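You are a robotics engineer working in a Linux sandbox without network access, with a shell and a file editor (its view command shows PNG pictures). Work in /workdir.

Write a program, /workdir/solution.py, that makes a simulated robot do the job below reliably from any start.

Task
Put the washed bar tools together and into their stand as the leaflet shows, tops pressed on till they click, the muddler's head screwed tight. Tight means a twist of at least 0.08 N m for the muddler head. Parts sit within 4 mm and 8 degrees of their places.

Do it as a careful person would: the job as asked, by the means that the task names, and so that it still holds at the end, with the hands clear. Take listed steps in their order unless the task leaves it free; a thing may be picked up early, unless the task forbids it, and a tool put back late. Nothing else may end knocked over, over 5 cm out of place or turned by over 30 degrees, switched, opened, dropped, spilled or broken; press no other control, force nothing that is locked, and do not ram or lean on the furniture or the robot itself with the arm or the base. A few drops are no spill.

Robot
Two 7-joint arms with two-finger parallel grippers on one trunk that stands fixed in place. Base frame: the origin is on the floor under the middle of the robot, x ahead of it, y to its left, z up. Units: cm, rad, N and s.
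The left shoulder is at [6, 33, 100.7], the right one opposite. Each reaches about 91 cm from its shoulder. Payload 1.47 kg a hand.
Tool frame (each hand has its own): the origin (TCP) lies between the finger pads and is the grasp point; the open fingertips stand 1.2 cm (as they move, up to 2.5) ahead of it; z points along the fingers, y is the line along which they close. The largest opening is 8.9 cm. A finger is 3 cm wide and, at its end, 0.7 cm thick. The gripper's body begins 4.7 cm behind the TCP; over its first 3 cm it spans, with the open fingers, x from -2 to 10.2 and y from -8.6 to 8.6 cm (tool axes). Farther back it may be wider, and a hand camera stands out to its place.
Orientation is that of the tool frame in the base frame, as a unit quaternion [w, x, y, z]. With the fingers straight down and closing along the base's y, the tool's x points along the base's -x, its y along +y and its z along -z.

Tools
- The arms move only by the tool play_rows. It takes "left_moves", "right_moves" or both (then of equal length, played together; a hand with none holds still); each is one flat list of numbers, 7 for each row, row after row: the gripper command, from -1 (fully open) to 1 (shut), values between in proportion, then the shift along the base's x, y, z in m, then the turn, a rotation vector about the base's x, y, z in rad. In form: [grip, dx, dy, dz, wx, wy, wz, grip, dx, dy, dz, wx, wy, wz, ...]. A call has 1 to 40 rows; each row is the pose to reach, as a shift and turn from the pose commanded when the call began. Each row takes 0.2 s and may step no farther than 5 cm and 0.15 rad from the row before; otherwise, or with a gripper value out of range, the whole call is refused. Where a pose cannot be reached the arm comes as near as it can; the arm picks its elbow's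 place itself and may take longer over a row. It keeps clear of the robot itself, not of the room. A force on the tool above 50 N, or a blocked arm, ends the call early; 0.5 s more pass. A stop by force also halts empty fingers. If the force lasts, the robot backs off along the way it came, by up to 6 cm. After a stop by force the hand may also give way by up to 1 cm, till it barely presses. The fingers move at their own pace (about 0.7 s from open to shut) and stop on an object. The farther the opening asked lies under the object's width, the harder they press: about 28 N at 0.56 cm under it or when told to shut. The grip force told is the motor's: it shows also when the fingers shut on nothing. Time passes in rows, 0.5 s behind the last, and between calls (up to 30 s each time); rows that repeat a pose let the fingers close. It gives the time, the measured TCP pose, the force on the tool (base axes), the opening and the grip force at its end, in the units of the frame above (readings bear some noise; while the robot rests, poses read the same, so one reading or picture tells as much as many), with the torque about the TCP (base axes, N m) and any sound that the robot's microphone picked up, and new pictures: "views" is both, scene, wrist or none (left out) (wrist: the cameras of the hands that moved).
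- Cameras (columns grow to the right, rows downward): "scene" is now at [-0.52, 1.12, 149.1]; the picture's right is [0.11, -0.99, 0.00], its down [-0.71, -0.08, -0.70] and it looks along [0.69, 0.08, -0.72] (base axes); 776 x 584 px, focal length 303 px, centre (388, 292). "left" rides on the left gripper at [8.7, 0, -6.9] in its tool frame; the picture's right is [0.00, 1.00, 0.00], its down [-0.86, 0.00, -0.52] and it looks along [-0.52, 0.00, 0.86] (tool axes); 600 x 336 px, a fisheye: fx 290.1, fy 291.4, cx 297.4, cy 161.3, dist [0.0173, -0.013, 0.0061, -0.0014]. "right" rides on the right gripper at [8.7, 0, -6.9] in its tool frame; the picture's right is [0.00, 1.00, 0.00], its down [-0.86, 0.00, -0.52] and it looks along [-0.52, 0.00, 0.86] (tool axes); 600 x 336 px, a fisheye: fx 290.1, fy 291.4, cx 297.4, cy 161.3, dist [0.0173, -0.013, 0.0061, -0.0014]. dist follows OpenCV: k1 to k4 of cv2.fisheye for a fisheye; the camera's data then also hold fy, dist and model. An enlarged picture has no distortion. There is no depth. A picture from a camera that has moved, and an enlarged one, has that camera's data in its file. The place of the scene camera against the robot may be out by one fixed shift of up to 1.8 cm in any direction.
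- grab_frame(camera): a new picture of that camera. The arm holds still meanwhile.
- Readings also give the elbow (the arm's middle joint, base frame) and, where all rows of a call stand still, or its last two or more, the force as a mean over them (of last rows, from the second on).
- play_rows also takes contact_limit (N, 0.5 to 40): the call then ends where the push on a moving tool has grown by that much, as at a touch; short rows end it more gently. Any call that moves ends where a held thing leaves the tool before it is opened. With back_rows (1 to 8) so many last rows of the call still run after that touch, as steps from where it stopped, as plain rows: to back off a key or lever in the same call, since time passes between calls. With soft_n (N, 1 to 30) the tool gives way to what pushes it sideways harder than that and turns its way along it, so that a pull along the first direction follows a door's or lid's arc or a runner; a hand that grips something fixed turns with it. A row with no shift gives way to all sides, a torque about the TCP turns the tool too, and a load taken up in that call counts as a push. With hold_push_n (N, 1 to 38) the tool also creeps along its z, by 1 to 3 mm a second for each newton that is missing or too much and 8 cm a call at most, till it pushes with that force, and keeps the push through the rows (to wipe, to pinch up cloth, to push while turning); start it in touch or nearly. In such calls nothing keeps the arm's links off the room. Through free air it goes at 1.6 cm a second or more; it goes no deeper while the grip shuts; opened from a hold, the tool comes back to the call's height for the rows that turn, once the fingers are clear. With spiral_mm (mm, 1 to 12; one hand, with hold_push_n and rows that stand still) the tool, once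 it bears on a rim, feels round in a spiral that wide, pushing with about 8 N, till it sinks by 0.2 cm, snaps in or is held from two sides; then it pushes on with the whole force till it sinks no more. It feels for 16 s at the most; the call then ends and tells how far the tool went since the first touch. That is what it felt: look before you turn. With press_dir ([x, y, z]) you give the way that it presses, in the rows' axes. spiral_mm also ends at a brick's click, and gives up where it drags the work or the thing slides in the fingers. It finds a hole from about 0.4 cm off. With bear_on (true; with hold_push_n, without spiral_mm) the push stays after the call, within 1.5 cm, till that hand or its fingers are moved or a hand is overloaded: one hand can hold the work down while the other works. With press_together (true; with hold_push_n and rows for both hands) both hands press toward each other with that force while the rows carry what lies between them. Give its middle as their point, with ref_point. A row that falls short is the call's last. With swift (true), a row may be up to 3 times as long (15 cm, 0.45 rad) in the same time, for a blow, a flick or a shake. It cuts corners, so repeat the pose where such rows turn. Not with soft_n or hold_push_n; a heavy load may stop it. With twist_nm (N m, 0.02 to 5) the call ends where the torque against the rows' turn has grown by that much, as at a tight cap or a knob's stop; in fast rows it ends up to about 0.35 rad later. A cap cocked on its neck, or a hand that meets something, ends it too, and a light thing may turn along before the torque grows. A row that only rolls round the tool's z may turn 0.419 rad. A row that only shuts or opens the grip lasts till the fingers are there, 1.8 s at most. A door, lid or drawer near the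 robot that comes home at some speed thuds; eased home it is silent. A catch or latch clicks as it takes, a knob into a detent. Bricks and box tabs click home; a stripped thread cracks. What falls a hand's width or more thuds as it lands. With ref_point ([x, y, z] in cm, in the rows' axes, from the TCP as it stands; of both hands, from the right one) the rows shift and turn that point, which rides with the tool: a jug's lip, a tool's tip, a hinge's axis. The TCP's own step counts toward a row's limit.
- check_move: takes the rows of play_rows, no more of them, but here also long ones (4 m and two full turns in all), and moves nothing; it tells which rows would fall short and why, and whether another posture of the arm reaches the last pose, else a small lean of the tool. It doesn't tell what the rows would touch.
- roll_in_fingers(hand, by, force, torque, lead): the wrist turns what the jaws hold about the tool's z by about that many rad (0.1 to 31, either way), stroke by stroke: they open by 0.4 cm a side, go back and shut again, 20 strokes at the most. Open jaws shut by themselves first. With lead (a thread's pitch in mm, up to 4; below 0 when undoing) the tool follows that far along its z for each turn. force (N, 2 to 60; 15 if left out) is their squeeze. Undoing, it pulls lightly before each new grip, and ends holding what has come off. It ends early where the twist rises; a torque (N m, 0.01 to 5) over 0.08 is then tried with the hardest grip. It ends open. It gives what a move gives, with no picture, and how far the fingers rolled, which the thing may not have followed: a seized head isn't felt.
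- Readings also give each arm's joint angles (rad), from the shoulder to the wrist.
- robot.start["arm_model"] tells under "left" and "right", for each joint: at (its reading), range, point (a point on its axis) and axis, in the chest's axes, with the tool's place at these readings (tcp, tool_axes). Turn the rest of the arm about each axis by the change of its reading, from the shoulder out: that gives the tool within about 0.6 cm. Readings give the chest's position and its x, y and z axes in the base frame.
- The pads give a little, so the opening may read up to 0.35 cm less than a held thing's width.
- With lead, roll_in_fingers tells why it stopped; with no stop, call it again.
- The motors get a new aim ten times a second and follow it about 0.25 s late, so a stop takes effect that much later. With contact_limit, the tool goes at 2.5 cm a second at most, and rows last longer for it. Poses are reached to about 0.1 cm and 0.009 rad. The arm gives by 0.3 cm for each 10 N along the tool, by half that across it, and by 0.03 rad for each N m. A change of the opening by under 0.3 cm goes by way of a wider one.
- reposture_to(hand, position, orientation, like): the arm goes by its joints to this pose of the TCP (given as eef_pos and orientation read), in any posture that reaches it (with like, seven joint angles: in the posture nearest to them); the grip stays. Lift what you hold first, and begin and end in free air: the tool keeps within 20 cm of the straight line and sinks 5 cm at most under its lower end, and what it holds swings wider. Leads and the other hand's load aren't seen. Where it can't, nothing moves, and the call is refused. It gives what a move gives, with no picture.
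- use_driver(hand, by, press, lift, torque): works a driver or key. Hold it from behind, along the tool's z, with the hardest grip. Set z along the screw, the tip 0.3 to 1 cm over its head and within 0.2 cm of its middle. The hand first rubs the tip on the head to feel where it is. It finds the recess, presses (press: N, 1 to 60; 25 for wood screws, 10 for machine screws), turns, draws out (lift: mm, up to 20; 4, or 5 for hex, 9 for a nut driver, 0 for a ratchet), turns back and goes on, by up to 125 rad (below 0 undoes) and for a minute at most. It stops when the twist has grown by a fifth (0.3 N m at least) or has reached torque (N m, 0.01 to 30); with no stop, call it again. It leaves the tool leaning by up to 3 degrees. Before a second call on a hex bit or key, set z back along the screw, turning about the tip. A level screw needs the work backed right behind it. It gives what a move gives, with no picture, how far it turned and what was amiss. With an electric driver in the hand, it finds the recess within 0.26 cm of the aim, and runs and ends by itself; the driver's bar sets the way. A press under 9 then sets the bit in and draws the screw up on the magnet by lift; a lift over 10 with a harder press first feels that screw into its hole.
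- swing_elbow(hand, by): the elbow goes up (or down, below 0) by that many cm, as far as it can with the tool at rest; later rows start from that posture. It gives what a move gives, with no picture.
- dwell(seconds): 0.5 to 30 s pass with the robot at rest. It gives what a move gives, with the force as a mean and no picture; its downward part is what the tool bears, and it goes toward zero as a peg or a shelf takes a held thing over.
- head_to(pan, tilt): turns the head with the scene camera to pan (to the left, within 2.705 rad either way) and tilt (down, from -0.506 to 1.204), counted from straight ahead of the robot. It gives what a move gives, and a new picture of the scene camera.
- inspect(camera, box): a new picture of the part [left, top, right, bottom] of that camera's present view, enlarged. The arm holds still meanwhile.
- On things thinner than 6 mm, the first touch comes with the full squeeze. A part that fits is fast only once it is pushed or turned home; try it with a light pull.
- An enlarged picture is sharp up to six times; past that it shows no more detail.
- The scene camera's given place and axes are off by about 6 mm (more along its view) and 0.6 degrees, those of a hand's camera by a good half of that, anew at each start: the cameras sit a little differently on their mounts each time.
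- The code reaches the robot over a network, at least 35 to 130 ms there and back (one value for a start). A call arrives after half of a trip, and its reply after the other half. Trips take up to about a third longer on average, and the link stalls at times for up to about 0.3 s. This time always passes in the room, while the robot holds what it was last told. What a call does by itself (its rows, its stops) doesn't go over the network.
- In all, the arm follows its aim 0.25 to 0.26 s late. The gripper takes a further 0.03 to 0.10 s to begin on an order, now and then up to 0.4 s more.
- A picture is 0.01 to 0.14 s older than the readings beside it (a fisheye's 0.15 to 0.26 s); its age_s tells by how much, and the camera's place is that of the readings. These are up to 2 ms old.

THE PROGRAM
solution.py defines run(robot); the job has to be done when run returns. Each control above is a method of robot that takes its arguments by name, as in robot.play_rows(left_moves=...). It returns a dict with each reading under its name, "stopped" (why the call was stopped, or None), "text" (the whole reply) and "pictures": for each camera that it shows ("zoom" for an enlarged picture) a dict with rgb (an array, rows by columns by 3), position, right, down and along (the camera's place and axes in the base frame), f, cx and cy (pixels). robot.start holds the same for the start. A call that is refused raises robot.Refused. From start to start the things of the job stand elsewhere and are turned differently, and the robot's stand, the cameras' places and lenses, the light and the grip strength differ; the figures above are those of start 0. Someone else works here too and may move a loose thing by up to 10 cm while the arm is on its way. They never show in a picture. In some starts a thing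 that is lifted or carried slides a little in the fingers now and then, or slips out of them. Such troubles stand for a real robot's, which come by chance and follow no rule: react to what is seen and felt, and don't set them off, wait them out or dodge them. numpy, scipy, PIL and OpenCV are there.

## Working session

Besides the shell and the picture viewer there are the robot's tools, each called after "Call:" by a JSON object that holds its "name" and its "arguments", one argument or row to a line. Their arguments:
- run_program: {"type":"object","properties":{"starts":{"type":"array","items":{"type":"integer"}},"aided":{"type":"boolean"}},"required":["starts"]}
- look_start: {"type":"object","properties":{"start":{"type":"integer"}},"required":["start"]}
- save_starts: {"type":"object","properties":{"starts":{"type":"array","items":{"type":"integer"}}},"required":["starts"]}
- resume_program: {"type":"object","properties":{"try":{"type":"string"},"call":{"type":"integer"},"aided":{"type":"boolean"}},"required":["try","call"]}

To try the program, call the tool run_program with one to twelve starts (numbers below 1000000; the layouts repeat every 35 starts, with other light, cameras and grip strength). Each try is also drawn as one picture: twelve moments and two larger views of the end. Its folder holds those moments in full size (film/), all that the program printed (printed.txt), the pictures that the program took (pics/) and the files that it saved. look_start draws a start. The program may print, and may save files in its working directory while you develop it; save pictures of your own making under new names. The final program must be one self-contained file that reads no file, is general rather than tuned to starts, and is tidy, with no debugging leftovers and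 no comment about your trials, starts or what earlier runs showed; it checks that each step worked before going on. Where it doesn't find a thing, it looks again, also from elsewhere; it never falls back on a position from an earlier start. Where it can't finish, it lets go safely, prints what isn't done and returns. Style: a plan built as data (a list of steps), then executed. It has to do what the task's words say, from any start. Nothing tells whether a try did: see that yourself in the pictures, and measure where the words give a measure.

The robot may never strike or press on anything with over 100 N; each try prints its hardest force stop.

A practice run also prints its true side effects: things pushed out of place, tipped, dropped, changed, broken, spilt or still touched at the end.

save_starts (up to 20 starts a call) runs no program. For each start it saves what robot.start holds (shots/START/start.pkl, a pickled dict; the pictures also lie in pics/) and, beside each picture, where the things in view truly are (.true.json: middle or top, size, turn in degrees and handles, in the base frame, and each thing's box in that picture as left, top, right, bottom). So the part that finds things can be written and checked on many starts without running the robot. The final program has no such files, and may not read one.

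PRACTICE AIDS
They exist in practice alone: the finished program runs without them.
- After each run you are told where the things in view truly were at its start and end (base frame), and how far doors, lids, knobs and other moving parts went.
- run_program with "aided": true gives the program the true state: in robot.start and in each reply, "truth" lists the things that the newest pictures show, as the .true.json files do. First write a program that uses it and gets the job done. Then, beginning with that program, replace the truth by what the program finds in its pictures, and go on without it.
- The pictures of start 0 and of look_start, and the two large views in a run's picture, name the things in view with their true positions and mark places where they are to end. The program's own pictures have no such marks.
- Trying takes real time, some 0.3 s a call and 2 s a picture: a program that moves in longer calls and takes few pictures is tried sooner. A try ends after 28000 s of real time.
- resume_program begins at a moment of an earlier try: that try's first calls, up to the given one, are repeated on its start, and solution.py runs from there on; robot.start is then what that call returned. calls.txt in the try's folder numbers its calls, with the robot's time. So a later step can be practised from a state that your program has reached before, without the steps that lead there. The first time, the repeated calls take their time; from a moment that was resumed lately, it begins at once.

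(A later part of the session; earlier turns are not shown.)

```bash
cd /workdir; for d in runs/009*; do echo $d; cat $d/printed.txt | grep -v '^     left' | sed 's/stopped in row.*/STOP/' | cut -c1-170; done
```

```text
runs/009_start0
variant 0
2.9 r rp [ 50.04 -39.95 110.01] e[0.04 0.05 0.01] [-0.1  0.1  0.1] F[0.3, 0.5, 0.1] T[0.0, 0.02, -0.02] g8.88/0.0
6.2 l rp [ 50.02  30.05 110.03] e[0.02 0.05 0.03] [-0.1 -0.   0.2] F[0.4, -0.4, 0.6] T[0.02, 0.01, 0.01] g8.89/0.1
8.8 l pre [53.85 17.56 94.03] e[0.1  0.03 0.07] [0.2 0.1 0.1] F[-0.2, -0.1, 0.6] T[-0.02, 0.02, -0.02] g3.54/0.1
9.8 l down [53.81 17.55 91.98] e[0.06 0.02 0.02] [0.2 0.1 0.1] F[0.2, 0.8, -0.2] T[-0.05, -0.02, -0.01] g3.54/0.1
10.6 l trim [53.81 17.55 91.98] e[0.1  0.03 0.03] [0.2 0.1 0.1] F[0.6, -0.6, 0.2] T[0.0, 0.03, -0.02] g3.54/0.1
11.8 l shut [53.81 17.55 91.98] e[0.1  0.03 0.03] [0.2 0.1 0.1] F[0.5, 0.6, 0.2] T[-0.01, -0.01, 0.0] g2.22/27.9
15.1 l over [70.72  0.73 96.46] e[-0.12  0.17  0.  ] [0.2 0.1 0.1] F[-0.4, 0.2, -0.1] T[0.0, 0.0, 0.01] g2.16/28.1
16.0 l trim [70.87  0.52 96.41] e[-0.04  0.06 -0.05] [0.2 0.1 0.1] F[0.4, 0.6, -1.7] T[-0.03, 0.02, 0.01] g2.16/27.7
16.7 l trim [70.85  0.53 96.42] e[-0.04  0.04 -0.07] [0.2 0.1 0.1] F[0.8, -0.2, -0.5] T[-0.02, 0.01, 0.0] g2.16/27.8
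    [0.257, 0.567, 0.279, 1.491, -0.365, 0.607, 0.356]
19.3 l in [70.87  0.49 92.79] e[0. 0. 0.] [0. 0. 0.] F[0.3, 0.0, 0.5] T[-0.03, -0.02, -0.01] g2.16/28.0 STOP
20.3 l  [70.87  0.49 92.78] e[ 0.    0.   -0.01] [0. 0. 0.] F[-0.3, 1.2, 0.1] T[0.03, 0.02, -0.04] g3.36/0.0
23.7 l  [ 50.06  35.01 109.97] e[ 0.06  0.01 -0.03] [-0.3 -0.1 -0.3] F[0.0, -0.7, -0.6] T[0.0, -0.02, -0.03] g3.36/0.0
    TRUTH wooden muddler handle [71.1, 0.4, 87.7] -72.0 0 [80.8, 94.6]
27.9 r pre [58.55 -8.46 85.66] e[ 0.05 -0.11 -0.17] [-0.1  0.   0.1] F[-0.2, 0.0, 0.0] T[0.01, 0.02, 0.0] g3.68/0.0
28.9 r down [58.57 -8.4  83.83] e[ 0.07 -0.05  0.  ] [-0.1 -0.1  0.1] F[0.3, 0.9, -0.1] T[0.0, -0.01, 0.0] g3.68/0.1 heard: thud
29.7 r trim [58.56 -8.4  83.84] e[ 0.1  -0.09  0.02] [-0.1 -0.1  0.1] F[-0.4, 0.2, -0.1] T[0.04, 0.04, 0.01] g3.68/0.0
30.7 r shut [58.56 -8.4  83.85] e[ 0.1  -0.09  0.03] [-0.1 -0.1  0.1] F[-0.6, -0.6, 0.1] T[0.01, 0.0, -0.03] g2.62/27.7
32.2 r  [ 58.5   -8.38 101.97] e[ 0.04 -0.07  0.15] [-0.1  0.   0.1] F[0.9, 0.0, -0.2] T[0.05, 0.04, -0.01] g2.62/28.5
    TRUTH muddler head [58.6, -8.3, 99.5] 62.0 0 [98.2, 100.9]
34.9 r over [70.95  0.11 98.9 ] e[-0.06 -0.01 -0.04] [ 0.  -0.1 -0. ] F[-0.7, -1.3, -0.2] T[0.04, -0.01, -0.02] g2.62/28.3
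35.7 r trim [71.08  0.13 98.95] e[ 0.03  0.01 -0.01] [ 0.  -0.1 -0. ] F[-0.2, 0.6, -0.1] T[0.0, 0.03, -0.03] g2.62/27.5
36.5 r trim [70.94  0.1  98.92] e[-0.07 -0.02 -0.04] [ 0.  -0.1 -0. ] F[-0.7, 0.6, -0.2] T[0.0, 0.0, -0.01] g2.62/28.1
    [0.019, 0.668, 0.552, 1.312, -0.033, 0.801, -0.634]
    TRUTH wooden muddler handle [71.1, 0.4, 87.7] -72.0 0 [80.8, 94.6]
    TRUTH muddler head [71.1, 0.4, 96.5] 97.0 5 [95.0, 98.0]
38.2 r on [71.12  0.13 98.46] e[0. 0. 0.] [0. 0. 0.] F[-0.4, -0.2, 1.4] T[0.0, 0.02, 0.0] g2.62/27.5 STOP
    TRUTH wooden muddler handle [71.2, 0.4, 87.7] -72.0 0 [80.8, 94.6]
    TRUTH muddler head [71.3, 0.4, 96.0] 97.0 5 [94.5, 97.5]
39.2 r push [71.12  0.13 98.44] e[0.   0.   0.13] [-0.   0.3 -0.1] F[-0.7, -0.8, 3.1] T[-0.02, 0.01, -0.03] g2.62/28.1
41.6 r turn [70.73  0.33 98.43] e[-0.15 -0.07  0.16] [-0.   0.1 -0.1] F[-0.2, 0.1, 2.6] T[0.01, -0.01, -0.02] g2.62/27.5
    TRUTH wooden muddler handle [71.2, 0.5, 87.7] -84.0 1 [80.8, 94.6]
    TRUTH muddler head [71.0, 0.3, 96.0] 27.0 5 [94.5, 97.5]
[0.618, 0.632, -0.082, 1.269, -0.393, 0.88, 0.935]
42.6 r  [70.69  0.44 98.26] e[-0.19  0.04 -0.01] [ 0.   0.1 -0.3] F[0.1, -0.2, 0.2] T[0.0, -0.01, -0.02] g3.53/0.0
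45.2 r back [71.01  0.16 98.34] e[-0.11  0.03  0.07] [-0.1  0.  -0.3] F[-0.4, 0.0, 0.0] T[0.02, 0.02, 0.0] g3.53/0.0
46.1 r  [71.01  0.13 98.3 ] e[-0.11  0.    0.03] [-0.1  0.2  0.3] F[-1.0, 0.4, 0.0] T[-0.03, 0.02, 0.02] g2.68/27.7
48.5 r turn [70.76  0.43 98.3 ] e[-0.12  0.03  0.07] [0.2 0.1 0.1] F[0.0, 0.0, 1.0] T[0.11, 0.04, -0.03] g2.68/28.2
    TRUTH wooden muddler handle [71.2, 0.4, 87.7] -154.0 1 [80.8, 94.6]
    TRUTH muddler head [71.1, 0.4, 95.1] -75.0 1 [93.7, 96.4]
[0.627, 0.634, -0.094, 1.274, -0.382, 0.869, 0.925]
49.6 r  [70.72  0.35 98.21] e[-0.16 -0.05 -0.02] [ 0.3 -0.   0.2] F[0.0, 0.1, -1.2] T[0.02, 0.0, -0.01] g3.55/0.1
52.2 r back [70.91  0.12 98.28] e[-0.21 -0.01  0.05] [ 0.1 -0.1  0.2] F[-0.2, 0.0, 0.5] T[0.03, -0.03, -0.01] g3.55/0.1
53.2 r  [7.097e+01 7.000e-02 9.829e+01] e[-0.15 -0.06  0.06] [0.2 0.1 0.2] F[1.2, -0.2, -0.2] T[-0.03, 0.0, 0.03] g2.7/28.3
55.5 r turn [70.72  0.4  98.29] e[-0.16  0.    0.1 ] [ 0.2 -0.2 -0.2] F[0.1, 0.8, 2.7] T[0.07, 0.04, 0.01] g2.7/27.2
    TRUTH wooden muddler handle [71.3, 0.3, 87.7] 139.0 0 [80.8, 94.6]
    TRUTH muddler head [71.2, 0.3, 95.0] -146.0 1 [93.7, 96.4]
[0.637, 0.63, -0.11, 1.281, -0.375, 0.864, 0.93]
56.6 r  [70.68  0.38 98.11] e[-0.2  -0.02 -0.08] [ 0.2  0.3 -0.2] F[-1.2, 0.1, 0.3] T[0.02, -0.03, 0.01] g3.57/0.0
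59.0 r back [70.95  0.22 98.32] e[-0.17  0.09  0.13] [-0.1  0.2  0.3] F[-0.8, 0.8, 1.2] T[-0.11, -0.04, 0.01] g3.57/0.1
60.0 r  [7.102e+01 6.000e-02 9.820e+01] e[-0.1  -0.07  0.01] [0.1 0.3 0.2] F[-0.3, 0.4, -0.3] T[0.0, 0.0, 0.01] g2.67/27.9
62.4 r turn [70.82  0.37 98.22] e[-0.06 -0.03  0.07] [ 0.4  0.3 -0.2] F[0.0, 0.4, 0.4] T[0.2, 0.06, -0.01] g2.67/28.3
    TRUTH wooden muddler handle [71.1, 0.3, 87.7] 70.0 0 [80.8, 94.6]
    TRUTH muddler head [71.1, 0.3, 95.0] 144.0 0 [93.7, 96.4]
[0.641, 0.637, -0.117, 1.271, -0.358, 0.869, 0.92]
63.4 r  [70.81  0.36 98.23] e[-0.07 -0.04  0.08] [ 0.4  0.2 -0.2] F[-0.2, 0.1, 0.6] T[0.03, 0.0, 0.0] g3.58/0.1
65.8 r back [70.97  0.28 98.26] e[-0.15  0.15  0.11] [0.  0.1 0.2] F[0.1, 0.4, -0.5] T[-0.09, -0.02, -0.03] g3.58/0.0
66.8 r  [7.102e+01 8.000e-02 9.820e+01] e[-0.1  -0.05  0.05] [ 0.1  0.1 -0.1] F[0.3, -0.9, 0.3] T[-0.01, 0.02, 0.02] g2.69/27.7
69.2 r turn [70.75  0.32 98.17] e[-0.13 -0.08  0.06] [ 0.1 -0.2 -0.2] F[0.5, -1.5, 2.3] T[-0.07, -0.04, 0.0] g2.69/27.9
    TRUTH wooden muddler handle [71.0, 0.3, 87.7] 25.0 1 [80.8, 94.6]
    TRUTH muddler head [70.9, 0.3, 95.0] 73.0 1 [93.7, 96.4]
[0.654, 0.632, -0.136, 1.283, -0.358, 0.86, 0.923]
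70.2 r  [70.74  0.36 98.1 ] e[-0.14 -0.04 -0.01] [ 0.   0.3 -0.1] F[0.5, -0.8, 0.3] T[0.01, 0.01, -0.01] g3.57/0.1
72.6 r back [7.100e+01 6.000e-02 9.806e+01] e[-0.12 -0.07 -0.05] [-0.2  0.   0.1] F[-0.2, -0.3, 0.7] T[-0.02, -0.01, 0.02] g3.57/0.1
73.6 r  [7.094e+01 3.000e-02 9.805e+01] e[-0.18 -0.1  -0.06] [-0.1  0.1  0. ] F[-0.6, -1.1, -0.1] T[0.0, 0.05, 0.02] g2.65/27.6
76.0 r turn [70.74  0.38 98.08] e[-0.14 -0.02  0.01] [ 0.1  0.1 -0. ] F[0.2, -0.1, 1.2] T[0.07, 0.04, 0.04] g2.65/28.1
    TRUTH wooden muddler handle [71.1, 0.3, 87.7] -45.0 0 [80.8, 94.6]
    TRUTH muddler head [71.1, 0.4, 95.0] 3.0 0 [93.7, 96.4]
[0.656, 0.635, -0.141, 1.279, -0.346, 0.862, 0.913]
77.1 r  [70.73  0.38 98.08] e[-0.15 -0.02  0.01] [ 0.1  0.1 -0. ] F[0.5, 0.3, 0.4] T[0.0, 0.01, 0.0] g3.56/0.0
79.6 r back [71.03  0.13 98.08] e[-0.09  0.    0.01] [0.1 0.  0.2] F[-0.6, -0.9, 0.1] T[0.0, -0.02, -0.02] g3.56/0.0
80.6 r  [71.04  0.13 98.07] e[-0.08  0.    0.  ] [0.1 0.  0.2] F[-0.1, 0.7, 0.0] T[-0.03, 0.03, -0.01] g2.62/28.2
runs/009_start35
variant 1
2.9 r rp [ 50.03 -39.98 109.99] e[ 0.03  0.02 -0.01] [ 0.2  0.2 -0.1] F[0.5, 0.4, -0.3] T[-0.01, -0.05, 0.0] g8.89/0.1
6.7 l rp [ 49.97  29.97 109.99] e[-0.03 -0.03 -0.01] [ 0.2 -0.2  0.2] F[-0.3, -0.3, -0.3] T[-0.01, -0.01, -0.02] g8.87/0.0
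9.7 l pre [74.55 28.53 90.84] e[-0.04 -0.09 -0.34] [-0.1 -0.  -0. ] F[-0.3, -0.1, 0.2] T[0.0, -0.04, -0.03] g7.01/0.1
10.7 l down [74.59 28.68 89.02] e[ 0.    0.06 -0.16] [-0.1 -0.2  0.1] F[-0.3, -0.2, 0.3] T[0.02, -0.01, 0.02] g7.01/0.1
11.4 l trim [74.6  28.56 89.12] e[ 0.01 -0.02 -0.15] [-0.1 -0.2 -0. ] F[-0.6, -0.8, 0.3] T[-0.01, -0.01, -0.01] g7.01/0.0
12.9 l shut [74.58 28.55 89.23] e[-0.01 -0.03 -0.04] [-0.1 -0.2  0.1] F[0.8, -0.1, 0.1] T[0.0, 0.0, -0.02] g5.55/27.6
15.7 l over [74.46 14.03 94.02] e[0. 0. 0.] [0. 0. 0.] F[-0.6, 0.7, 0.1] T[0.0, 0.02, -0.04] g0.02/23.0 STOP
16.4 l trim [74.39 13.98 93.82] e[-0.05 -0.08  0.01] [0. 0. 0.] F[0.5, -0.9, -0.4] T[0.0, 0.0, 0.04] g0.02/22.3
17.2 l trim [74.37 14.13 93.73] e[-0.09  0.01  0.  ] [-0.   0.   0.1] F[0.5, -0.1, -0.3] T[0.02, 0.03, 0.03] g0.02/22.5
    [0.154, 0.524, 0.136, 1.628, -0.145, 0.473, 0.105]
19.4 l in [74.6  14.17 90.93] e[0. 0. 0.] [0. 0. 0.] F[-0.3, 0.5, 0.1] T[0.02, -0.02, 0.02] g0.02/22.5 STOP
20.7 l  [74.48 14.16 90.93] e[-0.12 -0.01  0.  ] [0. 0. 0.] F[-0.1, 0.1, 0.1] T[0.01, 0.01, 0.01] g6.95/0.1
21.6 l  [74.53 14.11 99.17] e[-0.07 -0.06  0.24] [0.  0.1 0. ] F[-0.3, -0.2, -1.3] T[0.01, -0.02, 0.01] g6.95/0.0
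    TRUTH brass shaker body [71.5, 10.9, 86.5] -17.0 87 [82.3, 90.7]
24.4 l pre [65.65 27.76 88.79] e[-0.18 -0.07 -0.01] [-0.1  0.1 -0. ] F[-0.3, -0.1, -0.2] T[-0.01, -0.01, 0.01] g3.97/0.1
25.4 l down [65.65 27.76 86.79] e[-0.18 -0.07 -0.01] [-0.1  0.1  0.1] F[0.0, 0.6, 0.0] T[0.02, 0.01, 0.0] g3.97/0.0
26.1 l trim [65.77 27.91 86.86] e[-0.17  0.03  0.06] [-0.1  0.1  0.1] F[-0.6, -0.8, -0.7] T[0.01, -0.01, 0.0] g3.97/0.2
27.1 l shut [65.76 27.87 86.86] e[-0.18 -0.01  0.06] [-0.1  0.1 -0. ] F[0.1, 0.2, 0.8] T[0.05, 0.03, 0.0] g2.58/27.7
28.0 l  [65.78 27.71 91.81] e[-0.16 -0.17  0.01] [-0.2  0.1  0.1] F[-0.4, 0.0, -0.5] T[-0.01, -0.01, 0.0] g2.58/27.6
    TRUTH brass strainer top [66.2, 27.7, 87.5] 175.0 0 [85.0, 90.1]
30.8 l over [73.97 14.11 97.88] e[-0.3  -0.01  0.08] [-0.   0.1  0.1] F[-1.2, 0.0, 0.1] T[-0.03, 0.01, -0.03] g2.58/28.1
31.6 l trim [74.27 14.07 97.88] e[-0.18 -0.06  0.14] [-0.   0.1  0.1] F[0.0, -0.4, -0.5] T[-0.02, -0.01, 0.02] g2.58/27.6
32.3 l trim [74.29 14.09 97.75] e[-0.17 -0.07  0.06] [-0.   0.1  0.1] F[0.7, -0.1, -0.6] T[0.03, 0.0, 0.01] g2.58/27.4
    [0.145, 0.478, 0.15, 1.578, -0.127, 0.569, 0.089]
    TRUTH brass shaker body [71.5, 10.9, 86.5] -17.0 87 [82.3, 90.7]
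    TRUTH brass strainer top [74.7, 14.0, 93.4] 165.0 0 [90.9, 96.0]
34.5 l on [74.31 14.12 95.74] e[-0.15 -0.04  0.05] [-0.   0.1  0.1] F[0.4, 0.1, -0.7] T[-0.01, -0.01, 0.01] g2.58/27.8
    TRUTH brass shaker body [71.5, 10.9, 86.5] -17.0 87 [82.3, 90.7]
    TRUTH brass strainer top [74.7, 14.0, 91.4] 165.0 0 [88.9, 94.0]
35.5 l press [74.31 14.13 95.66] e[-0.15 -0.03  0.12] [-0.   0.1  0.1] F[0.1, 0.7, 0.9] T[-0.03, 0.02, 0.02] g2.58/27.6
36.5 l press [74.31 14.13 95.66] e[-0.15 -0.03  0.27] [-0.   0.1  0.1] F[0.4, 0.4, 1.4] T[-0.04, 0.05, 0.0] g2.58/27.6
37.4 l press [74.39 14.14 95.63] e[-0.07 -0.02  0.39] [-0.2 -0.   0.1] F[0.4, 0.3, 2.9] T[-0.05, -0.01, 0.03] g2.58/28.1
38.4 l press [74.4  14.14 95.62] e[-0.06 -0.02  0.53] [-0.1 -0.2  0.1] F[0.7, 0.1, 5.4] T[-0.04, 0.0, -0.03] g2.58/28.4
39.3 l press [74.38 14.14 95.28] e[-0.08 -0.02  0.34] [-0.2 -0.1  0.2] F[1.3, 1.1, 3.5] T[-0.12, 0.04, 0.02] g2.58/27.8
40.3 l press [74.4  14.14 95.26] e[-0.06 -0.02  0.47] [-0.3 -0.2  0.2] F[1.0, -0.3, 4.5] T[-0.14, -0.01, 0.02] g2.58/27.7
41.2 l press [74.46 14.13 95.24] e[ 0.   -0.03  0.6 ] [-0.2 -0.4  0.2] F[2.3, 0.8, 5.5] T[-0.03, -0.02, 0.02] g2.58/27.9
42.3 l press [74.24 14.16 94.44] e[-0.22  0.   -0.05] [-0.   0.2  0.1] F[-0.2, -0.2, -0.6] T[-0.02, -0.01, 0.0] g2.58/28.3
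43.3 l press [74.26 14.16 94.48] e[-0.2   0.    0.14] [-0.   0.1  0.1] F[-0.2, 0.5, -0.8] T[-0.02, 0.01, 0.02] g2.58/27.3
44.2 l press [74.25 14.18 94.32] e[-0.21  0.02  0.13] [-0.   0.1  0.1] F[0.3, -0.1, -1.2] T[0.0, 0.01, 0.01] g2.58/28.2
45.2 l press [74.3  14.07 94.21] e[-0.16 -0.09  0.17] [-0.   0.1  0.1] F[-0.1, -0.4, 0.2] T[-0.02, 0.01, 0.01] g2.58/28.5
46.1 l press [74.32 14.12 94.19] e[-0.14 -0.04  0.3 ] [-0.3  0.1  0.2] F[1.7, -0.5, 2.0] T[-0.08, 0.01, 0.03] g2.58/27.6
47.0 l press [74.33 14.16 93.97] e[-0.13  0.    0.23] [-0.3  0.1  0.2] F[0.5, -0.6, 2.3] T[-0.07, 0.1, 0.01] g2.58/28.0
48.0 l press [74.2  14.15 93.58] e[-0.26 -0.01 -0.01] [-0.   0.1  0.1] F[0.4, 0.3, -0.3] T[0.0, 0.03, -0.02] g2.58/27.6
    TRUTH brass shaker body [68.8, 11.4, 86.5] -4.0 87 [82.6, 90.5]
    TRUTH brass strainer top [73.7, 14.2, 89.6] 166.0 32 [85.9, 93.3]
49.0 l  [74.23 14.15 93.66] e[-0.23 -0.01  0.07] [-0.   0.1  0.1] F[1.1, 0.1, -0.2] T[0.0, -0.01, 0.0] g4.06/0.0
50.5 l  [74.33 14.14 97.51] e[-0.13 -0.02 -0.08] [-0.   0.1  0.1] F[0.2, 0.2, -0.1] T[-0.01, -0.05, 0.02] g4.06/0.1
    TRUTH brass shaker body [68.8, 11.4, 86.5] -4.0 87 [82.6, 90.5]
    TRUTH brass strainer top [75.3, 13.4, 85.0] -149.0 80 [80.7, 89.3]
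53.7 l pre [54.67 23.1  85.5 ] e[-0.22  0.02  0.08] [-0.   0.   0.1] F[-0.3, -0.5, 0.2] T[0.0, -0.03, 0.01] g4.65/0.1
55.4 l down [54.75 23.03 83.62] e[-0.14 -0.05  0.2 ] [0.1 0.  0.2] F[0.2, 0.2, -1.2] T[0.0, -0.03, 0.02] g4.65/0.1
56.1 l trim [54.83 23.08 83.49] e[-0.15 -0.03  0.19] [0.1 0.  0.2] F[0.4, -0.2, 0.2] T[0.01, 0.02, 0.01] g4.65/0.1
57.3 l shut [54.84 23.08 83.5 ] e[-0.14 -0.03  0.2 ] [0.1 0.  0.2] F[-1.0, -0.3, 0.8] T[-0.01, -0.01, 0.0] g3.19/28.4
59.6 l  [ 54.88  23.04 103.52] e[-0.1  -0.07  0.22] [0.1 0.1 0.2] F[0.0, -0.4, -1.0] T[-0.01, 0.0, -0.02] g3.19/27.9
    TRUTH brass shaker cap [55.3, 22.8, 101.1] 91.0 0 [100.0, 102.1]
63.0 l over [74.21 14.03 99.23] e[-0.08 -0.09  0.11] [ 0.2  0.  -0. ] F[-0.8, -0.1, -0.7] T[-0.02, -0.01, 0.02] g3.19/27.4
63.9 l trim [74.3  14.05 99.09] e[-0.03 -0.12  0.03] [ 0.2  0.  -0. ] F[-0.1, 0.2, -0.7] T[-0.02, 0.02, 0.02] g3.19/27.9
64.7 l trim [74.29 14.14 99.2 ] e[-0.03 -0.07  0.13] [ 0.2  0.  -0. ] F[-0.4, 0.7, -0.6] T[-0.03, 0.0, -0.03] g3.19/28.1
    [0.145, 0.464, 0.154, 1.555, -0.126, 0.607, 0.084]
    TRUTH brass strainer top [75.3, 13.4, 85.0] -149.0 80 [80.7, 89.3]
    TRUTH brass shaker cap [74.7, 14.0, 96.8] 106.0 0 [95.7, 97.8]
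67.7 l on [74.24 14.14 96.17] e[-0.08 -0.07  0.1 ] [ 0.2  0.  -0. ] F[0.0, 0.2, -0.5] T[-0.03, -0.02, 0.0] g3.19/27.7
    TRUTH brass strainer top [75.3, 13.4, 85.0] -149.0 80 [80.7, 89.3]
    TRUTH brass shaker cap [74.7, 14.0, 93.7] 106.0 0 [92.7, 94.8]
68.7 l press [74.26 14.15 96.05] e[-0.06 -0.06  0.13] [ 0.2  0.  -0. ] F[-0.2, 0.2, -0.4] T[0.03, -0.01, 0.0] g3.19/27.7
69.6 l press [74.26 14.16 95.87] e[-0.06 -0.05  0.1 ] [ 0.2  0.2 -0.1] F[0.3, 0.5, 0.2] T[0.0, 0.01, 0.0] g3.19/27.7
70.6 l press [74.21 14.16 95.84] e[-0.11 -0.05  0.22] [ 0.2  0.  -0. ] F[-0.3, -0.9, -1.0] T[0.03, 0.02, 0.0] g3.19/27.3
71.5 l press [74.19 14.17 95.57] e[-0.13 -0.04  0.1 ] [ 0.2  0.2 -0.1] F[-0.3, 0.0, -0.1] T[0.0, -0.01, 0.0] g3.19/28.5
72.5 l press [74.24 14.06 95.46] e[-0.08 -0.15  0.14] [ 0.2  0.  -0. ] F[0.3, 0.2, -0.3] T[-0.01, 0.01, -0.03] g3.19/28.0
73.4 l press [74.2  14.18 95.26] e[-0.12 -0.03  0.09] [ 0.2  0.2 -0.1] F[-0.4, 0.0, -0.4] T[0.0, 0.03, -0.02] g3.19/28.5
74.5 l press [74.12 14.12 95.03] e[-0.2  -0.09  0.01] [ 0.2  0.  -0. ] F[0.5, -1.3, -0.2] T[-0.01, 0.0, 0.01] g3.19/27.8
75.7 l press [74.22 14.12 94.93] e[-0.1  -0.09  0.06] [ 0.2  0.  -0. ] F[-0.8, -0.1, 0.0] T[0.0, -0.01, 0.01] g3.19/27.9
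76.6 l press [74.22 14.13 94.84] e[-0.1  -0.08  0.12] [ 0.2  0.2 -0.1] F[0.2, -0.6, 0.1] T[-0.02, 0.03, -0.01] g3.19/28.0
77.6 l press [74.2  14.13 94.71] e[-0.12 -0.08  0.14] [ 0.2  0.2 -0.1] F[-0.3, 0.8, -0.6] T[-0.01, -0.02, -0.02] g3.19/27.6
78.5 l press [74.2  14.14 94.55] e[-0.12 -0.07  0.13] [ 0.2  0.2 -0.1] F[0.1, 0.1, -0.2] T[0.02, -0.02, -0.04] g3.19/28.1
79.5 l press [74.2  14.12 94.35] e[-0.12 -0.09  0.08] [ 0.2  0.2 -0.1] F[-0.7, -0.4, -0.5] T[-0.03, -0.01, 0.0] g3.19/27.9
80.4 l press [74.2  14.13 94.24] e[-0.12 -0.08  0.12] [ 0.2  0.2 -0.1] F[-0.7, 0.5, -0.4] T[-0.01, -0.04, 0.01] g3.19/28.3
81.4 l press [74.21 14.13 94.02] e[-0.11 -0.08  0.05] [ 0.2  0.  -0. ] F[-0.7, 1.0, 0.4] T[0.0, 0.0, -0.01] g3.19/28.5
    TRUTH brass strainer top [75.3, 13.4, 85.0] -149.0 80 [80.7, 89.3]
    TRUTH brass shaker cap [74.7, 14.0, 91.6] 106.0 0 [90.5, 92.6]
82.3 l  [74.21 14.14 94.02] e[-0.11 -0.07  0.05] [ 0.2  0.2 -0.1] F[0.3, -0.3, -0.6] T[0.0, 0.0, 0.01] g4.6/0.1
83.8 l  [74.19 14.19 97.09] e[-0.13 -0.02  0.12] [ 0.2  0.2 -0.1] F[-0.9, -0.3, -0.3] T[0.01, 0.02, 0.03] g4.6/0.1
    TRUTH brass strainer top [75.3, 13.4, 85.0] -150.0 80 [80.7, 89.3]
    TRUTH brass shaker cap [75.1, 14.0, 88.3] 110.0 11 [86.8, 89.7]
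runs/009_start70
variant 2
4.1 r rp [ 50.04 -40.04 110.03] e[ 0.04 -0.04  0.03] [-0.2 -0.1  0.1] F[0.5, -0.4, 0.6] T[0.02, 0.04, -0.03] g8.89/0.0
7.2 l rp [ 49.98  30.04 110.04] e[-0.02  0.04  0.04] [ 0.  -0.2 -0.1] F[-0.2, 0.0, 0.5] T[0.02, -0.01, -0.01] g8.89/0.1
11.6 r pre [ 69.38 -18.29  94.9 ] e[-0.01 -0.05  0.07] [ 0.1 -0.1 -0.1] F[-0.2, -1.0, -0.6] T[-0.01, -0.03, 0.0] g2.0/0.1
13.4 r down [ 69.33 -18.27  92.76] e[-0.06 -0.03 -0.07] [ 0.  -0.1 -0.3] F[0.5, -0.6, 0.0] T[0.0, -0.02, 0.0] g2.0/0.0
14.2 r trim [ 69.33 -18.25  92.74] e[-0.09 -0.03 -0.14] [ 0.1 -0.1 -0.1] F[0.2, 0.9, -1.1] T[0.02, -0.02, 0.0] g2.0/0.0
15.9 r shut [ 69.4  -18.23  92.85] e[-0.02 -0.01 -0.03] [-0.1 -0.4 -0.2] F[0.3, -1.2, 2.7] T[-0.12, -0.09, -0.01] g0.61/26.7
17.7 r  [ 69.47 -18.29  97.98] e[ 0.05 -0.07  0.1 ] [ 0.1 -0.1 -0.1] F[0.8, -0.3, 0.0] T[-0.02, 0.0, -0.01] g0.61/26.5
    TRUTH brass stirrer [71.0, -18.2, 95.1] -110.0 3 [85.7, 104.4]
    TRUTH brass stirrer [69.6, -25.2, 89.9] -98.0 0 [80.6, 99.3]
20.6 r over [76.16 -0.1  96.93] e[0.06 0.07 0.1 ] [-0.2 -0.  -0. ] F[0.8, 0.2, -0.8] T[0.01, -0.03, -0.02] g0.61/26.6
21.4 r trim [76.09 -0.21 96.84] e[0.03 0.01 0.07] [-0.2 -0.1 -0. ] F[0.7, 0.5, -0.6] T[-0.02, 0.0, 0.05] g0.61/26.5
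    [0.206, 0.682, 0.332, 1.408, -0.944, 0.443, 0.951]
    TRUTH brass stirrer [77.6, 0.1, 93.9] -102.0 3 [84.5, 103.3]
    TRUTH brass stirrer [69.6, -25.2, 89.9] -98.0 0 [80.6, 99.3]
24.2 r in [76.14 -0.2  93.05] e[0. 0. 0.] [0. 0. 0.] F[0.7, -0.4, 0.8] T[0.03, -0.07, -0.01] g0.61/26.6 STOP
25.2 r  [76.14 -0.2  93.04] e[ 0.    0.   -0.01] [0. 0. 0.] F[-0.2, 0.8, -0.2] T[0.02, -0.02, -0.02] g2.0/0.0
28.4 r  [ 50.03 -39.98 110.04] e[0.03 0.02 0.04] [ 0.  -0.1 -0. ] F[-0.2, 0.3, 0.1] T[0.04, -0.01, -0.02] g2.0/0.0
    TRUTH brass stirrer [77.7, 0.1, 90.2] -102.0 4 [80.8, 99.5]
    TRUTH brass stirrer [69.6, -25.2, 89.9] -98.0 0 [80.6, 99.3]
30.9 l pre [56.84 33.49 92.9 ] e[0.01 0.06 0.24] [ 0.1 -0.1 -0.2] F[0.3, -0.4, -0.2] T[0.02, 0.0, 0.01] g3.48/0.1
31.9 l down [56.87 33.43 90.71] e[ 0.04 -0.    0.05] [ 0.1 -0.1 -0.2] F[1.2, -0.8, 0.0] T[0.03, 0.0, -0.01] g3.48/0.1
32.7 l trim [56.84 33.45 90.72] e[0.04 0.02 0.09] [ 0.1 -0.1 -0.2] F[-0.1, -1.2, 0.3] T[0.01, 0.01, 0.02] g3.48/0.1
33.7 l shut [56.85 33.45 90.73] e[0.05 0.02 0.1 ] [ 0.2 -0.1 -0.1] F[0.5, 1.3, 0.6] T[-0.01, -0.02, -0.01] g2.07/27.7
37.3 l over [70.85  7.06 95.2 ] e[0.   0.13 0.04] [ 0.1 -0.1 -0.3] F[-0.5, -0.4, -1.8] T[0.01, 0.0, 0.0] g2.07/27.8
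38.0 l trim [70.88  6.93 95.18] e[0.04 0.07 0.05] [ 0.1 -0.1 -0.3] F[-0.5, 0.3, -1.0] T[0.01, 0.04, -0.04] g2.07/27.7
    [0.202, 0.48, 0.22, 1.655, -0.319, 0.511, 0.342]
40.5 l in [70.83  6.81 91.52] e[0. 0. 0.] [0. 0. 0.] F[-0.4, -2.0, -0.2] T[-0.08, -0.02, -0.03] g2.04/27.2 STOP
41.5 l  [70.86  6.86 91.52] e[0.03 0.05 0.  ] [ 0.   0.1 -0. ] F[0.3, -0.3, 0.0] T[-0.03, -0.01, 0.02] g3.39/0.1
44.9 l  [ 49.94  35.06 110.09] e[-0.06  0.06  0.09] [0. 0. 0.] F[-0.1, -0.2, 0.6] T[0.0, 0.02, -0.01] g3.39/0.1
    TRUTH bitters bottle [71.1, 6.7, 85.6] -86.0 0 [80.8, 90.4]
46.9 r  [ 49.97 -20.15 105.  ] e[-0.03 -0.15  0.  ] [-0.2 -0.2 -0.2] F[0.3, 0.0, -0.8] T[-0.01, -0.07, 0.03] g2.0/0.0
49.3 r pre [ 54.67 -15.98  89.01] e[ 0.04  0.1  -0.05] [ 0.2 -0.  -0.2] F[0.2, 0.1, -0.3] T[-0.04, -0.01, -0.01] g3.0/0.0
50.2 r down [ 54.63 -15.99  87.03] e[-0.    0.09 -0.03] [ 0.2  0.1 -0.2] F[-0.1, -0.4, 0.1] T[-0.03, 0.03, 0.03] g3.0/0.1
51.2 r trim [ 54.79 -16.06  87.05] e[ 0.16  0.07 -0.03] [ 0.2 -0.  -0.2] F[-0.1, -0.2, 0.0] T[0.0, -0.02, 0.0] g3.0/0.0
52.2 r shut [ 54.78 -16.06  87.04] e[ 0.15  0.07 -0.04] [ 0.2 -0.  -0.2] F[0.6, 0.0, 0.6] T[0.0, -0.02, 0.02] g2.09/27.7
53.3 r  [ 54.59 -16.15  99.18] e[-0.04 -0.02  0.1 ] [ 0.2  0.1 -0.2] F[0.1, -0.3, 0.0] T[0.01, 0.01, 0.05] g2.09/27.3
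56.9 r over [71.59  6.97 95.55] e[ 0.07 -0.01  0.09] [-0.2  0.1 -0.2] F[0.2, -0.5, -0.2] T[0.0, -0.01, 0.0] g2.09/27.5
57.7 r trim [71.6   6.96 95.56] e[ 0.13 -0.02  0.16] [-0.2  0.1 -0.3] F[0.1, 0.9, -0.7] T[0.01, -0.01, -0.02] g2.09/27.7
58.5 r trim [71.63  6.96 95.42] e[ 0.21 -0.03  0.08] [-0.2  0.1 -0.3] F[0.8, -0.4, 0.1] T[0.03, 0.0, -0.02] g2.09/27.6
    [0.255, 1.011, 0.742, 0.815, -0.737, 1.155, 0.368]
    TRUTH bitters bottle [71.1, 6.7, 85.6] -86.0 0 [80.8, 90.4]
60.1 r on [71.57  6.98 95.05] e[0. 0. 0.] [0. 0. 0.] F[0.5, 0.2, 0.2] T[0.02, -0.04, -0.04] g2.09/27.8 STOP
61.1 r press [71.57  7.07 95.06] e[0.   0.09 0.16] [ 0.2 -0.1 -0.1] F[0.2, 0.4, 1.4] T[0.02, -0.03, 0.0] g2.09/27.7
62.1 r press [71.57  7.08 95.05] e[0.  0.1 0.3] [ 0.2 -0.2  0. ] F[-0.2, 0.0, 3.5] T[0.01, -0.01, 0.01] g2.09/27.9
63.1 r press [71.57  7.05 95.05] e[0.   0.07 0.45] [ 0.3 -0.2 -0.1] F[0.5, 0.6, 5.6] T[0.04, 0.03, 0.0] g2.09/27.3
64.1 r press [71.58  7.04 95.05] e[0.01 0.06 0.6 ] [ 0.3 -0.3 -0.1] F[-0.7, 0.2, 7.0] T[0.0, 0.01, -0.01] g2.09/28.0
65.0 r press [71.59  7.03 95.05] e[0.02 0.05 0.75] [ 0.4 -0.4 -0.1] F[-0.7, 0.7, 8.6] T[0.03, 0.03, -0.02] g2.09/27.9
66.0 r press [71.6   7.03 95.05] e[0.03 0.05 0.9 ] [ 0.4 -0.4 -0.1] F[0.7, -0.8, 9.2] T[0.02, 0.04, -0.01] g2.09/27.9
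67.2 r press [71.63  7.1  95.05] e[0.06 0.12 1.05] [ 0.5 -0.5 -0. ] F[-1.9, -0.4, 10.5] T[-0.01, 0.03, 0.04] g2.09/27.6
68.1 r press [71.59  7.06 95.04] e[0.02 0.08 1.19] [ 0.6 -0.5 -0. ] F[-1.0, -0.7, 11.4] T[0.0, 0.09, -0.01] g2.09/28.2
69.1 r press [71.59  7.05 95.04] e[0.02 0.07 1.34] [ 0.6 -0.7 -0. ] F[-0.6, 0.4, 12.8] T[0.02, 0.01, 0.0] g2.09/28.2
70.1 r press [71.6   7.06 95.04] e[0.03 0.08 1.49] [ 0.7 -0.8 -0.2] F[-1.7, -0.9, 14.9] T[-0.02, 0.03, 0.0] g2.09/27.5
71.1 r press [71.6   7.05 95.03] e[0.03 0.07 1.63] [ 0.7 -0.9 -0.2] F[-1.3, -0.7, 15.1] T[0.0, 0.02, -0.02] g2.09/27.7
72.1 r press [71.66  7.08 94.83] e[0.09 0.1  1.58] [ 0.8 -0.8 -0.1] F[-1.4, 0.1, 16.6] T[0.05, 0.07, 0.0] g2.09/27.6
73.1 r press [71.68  7.08 94.83] e[0.11 0.1  1.73] [ 0.8 -0.9 -0.1] F[-1.8, -1.1, 18.4] T[-0.01, 0.06, 0.02] g2.09/27.9
74.1 r press [71.65  7.08 94.82] e[0.08 0.1  1.87] [ 1.  -1.  -0.1] F[-1.5, -1.2, 18.7] T[-0.03, 0.08, -0.02] g2.09/27.8
    TRUTH bitters bottle [71.2, 6.7, 85.6] -86.0 0 [80.8, 90.4]
75.6 r  [71.69  7.07 94.8 ] e[0.12 0.09 1.85] [ 0.8 -0.9 -0.1] F[-0.5, 0.0, -0.1] T[-0.01, -0.01, 0.01] g3.18/0.1
76.4 r  [71.51  6.82 96.72] e[-0.06 -0.16 -0.23] [ 0.2  0.1 -0.1] F[0.2, 0.1, -0.7] T[-0.01, -0.01, 0.0] g3.18/0.1
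    TRUTH bitters bottle [71.2, 6.7, 85.6] -86.0 0 [80.8, 90.4]
```

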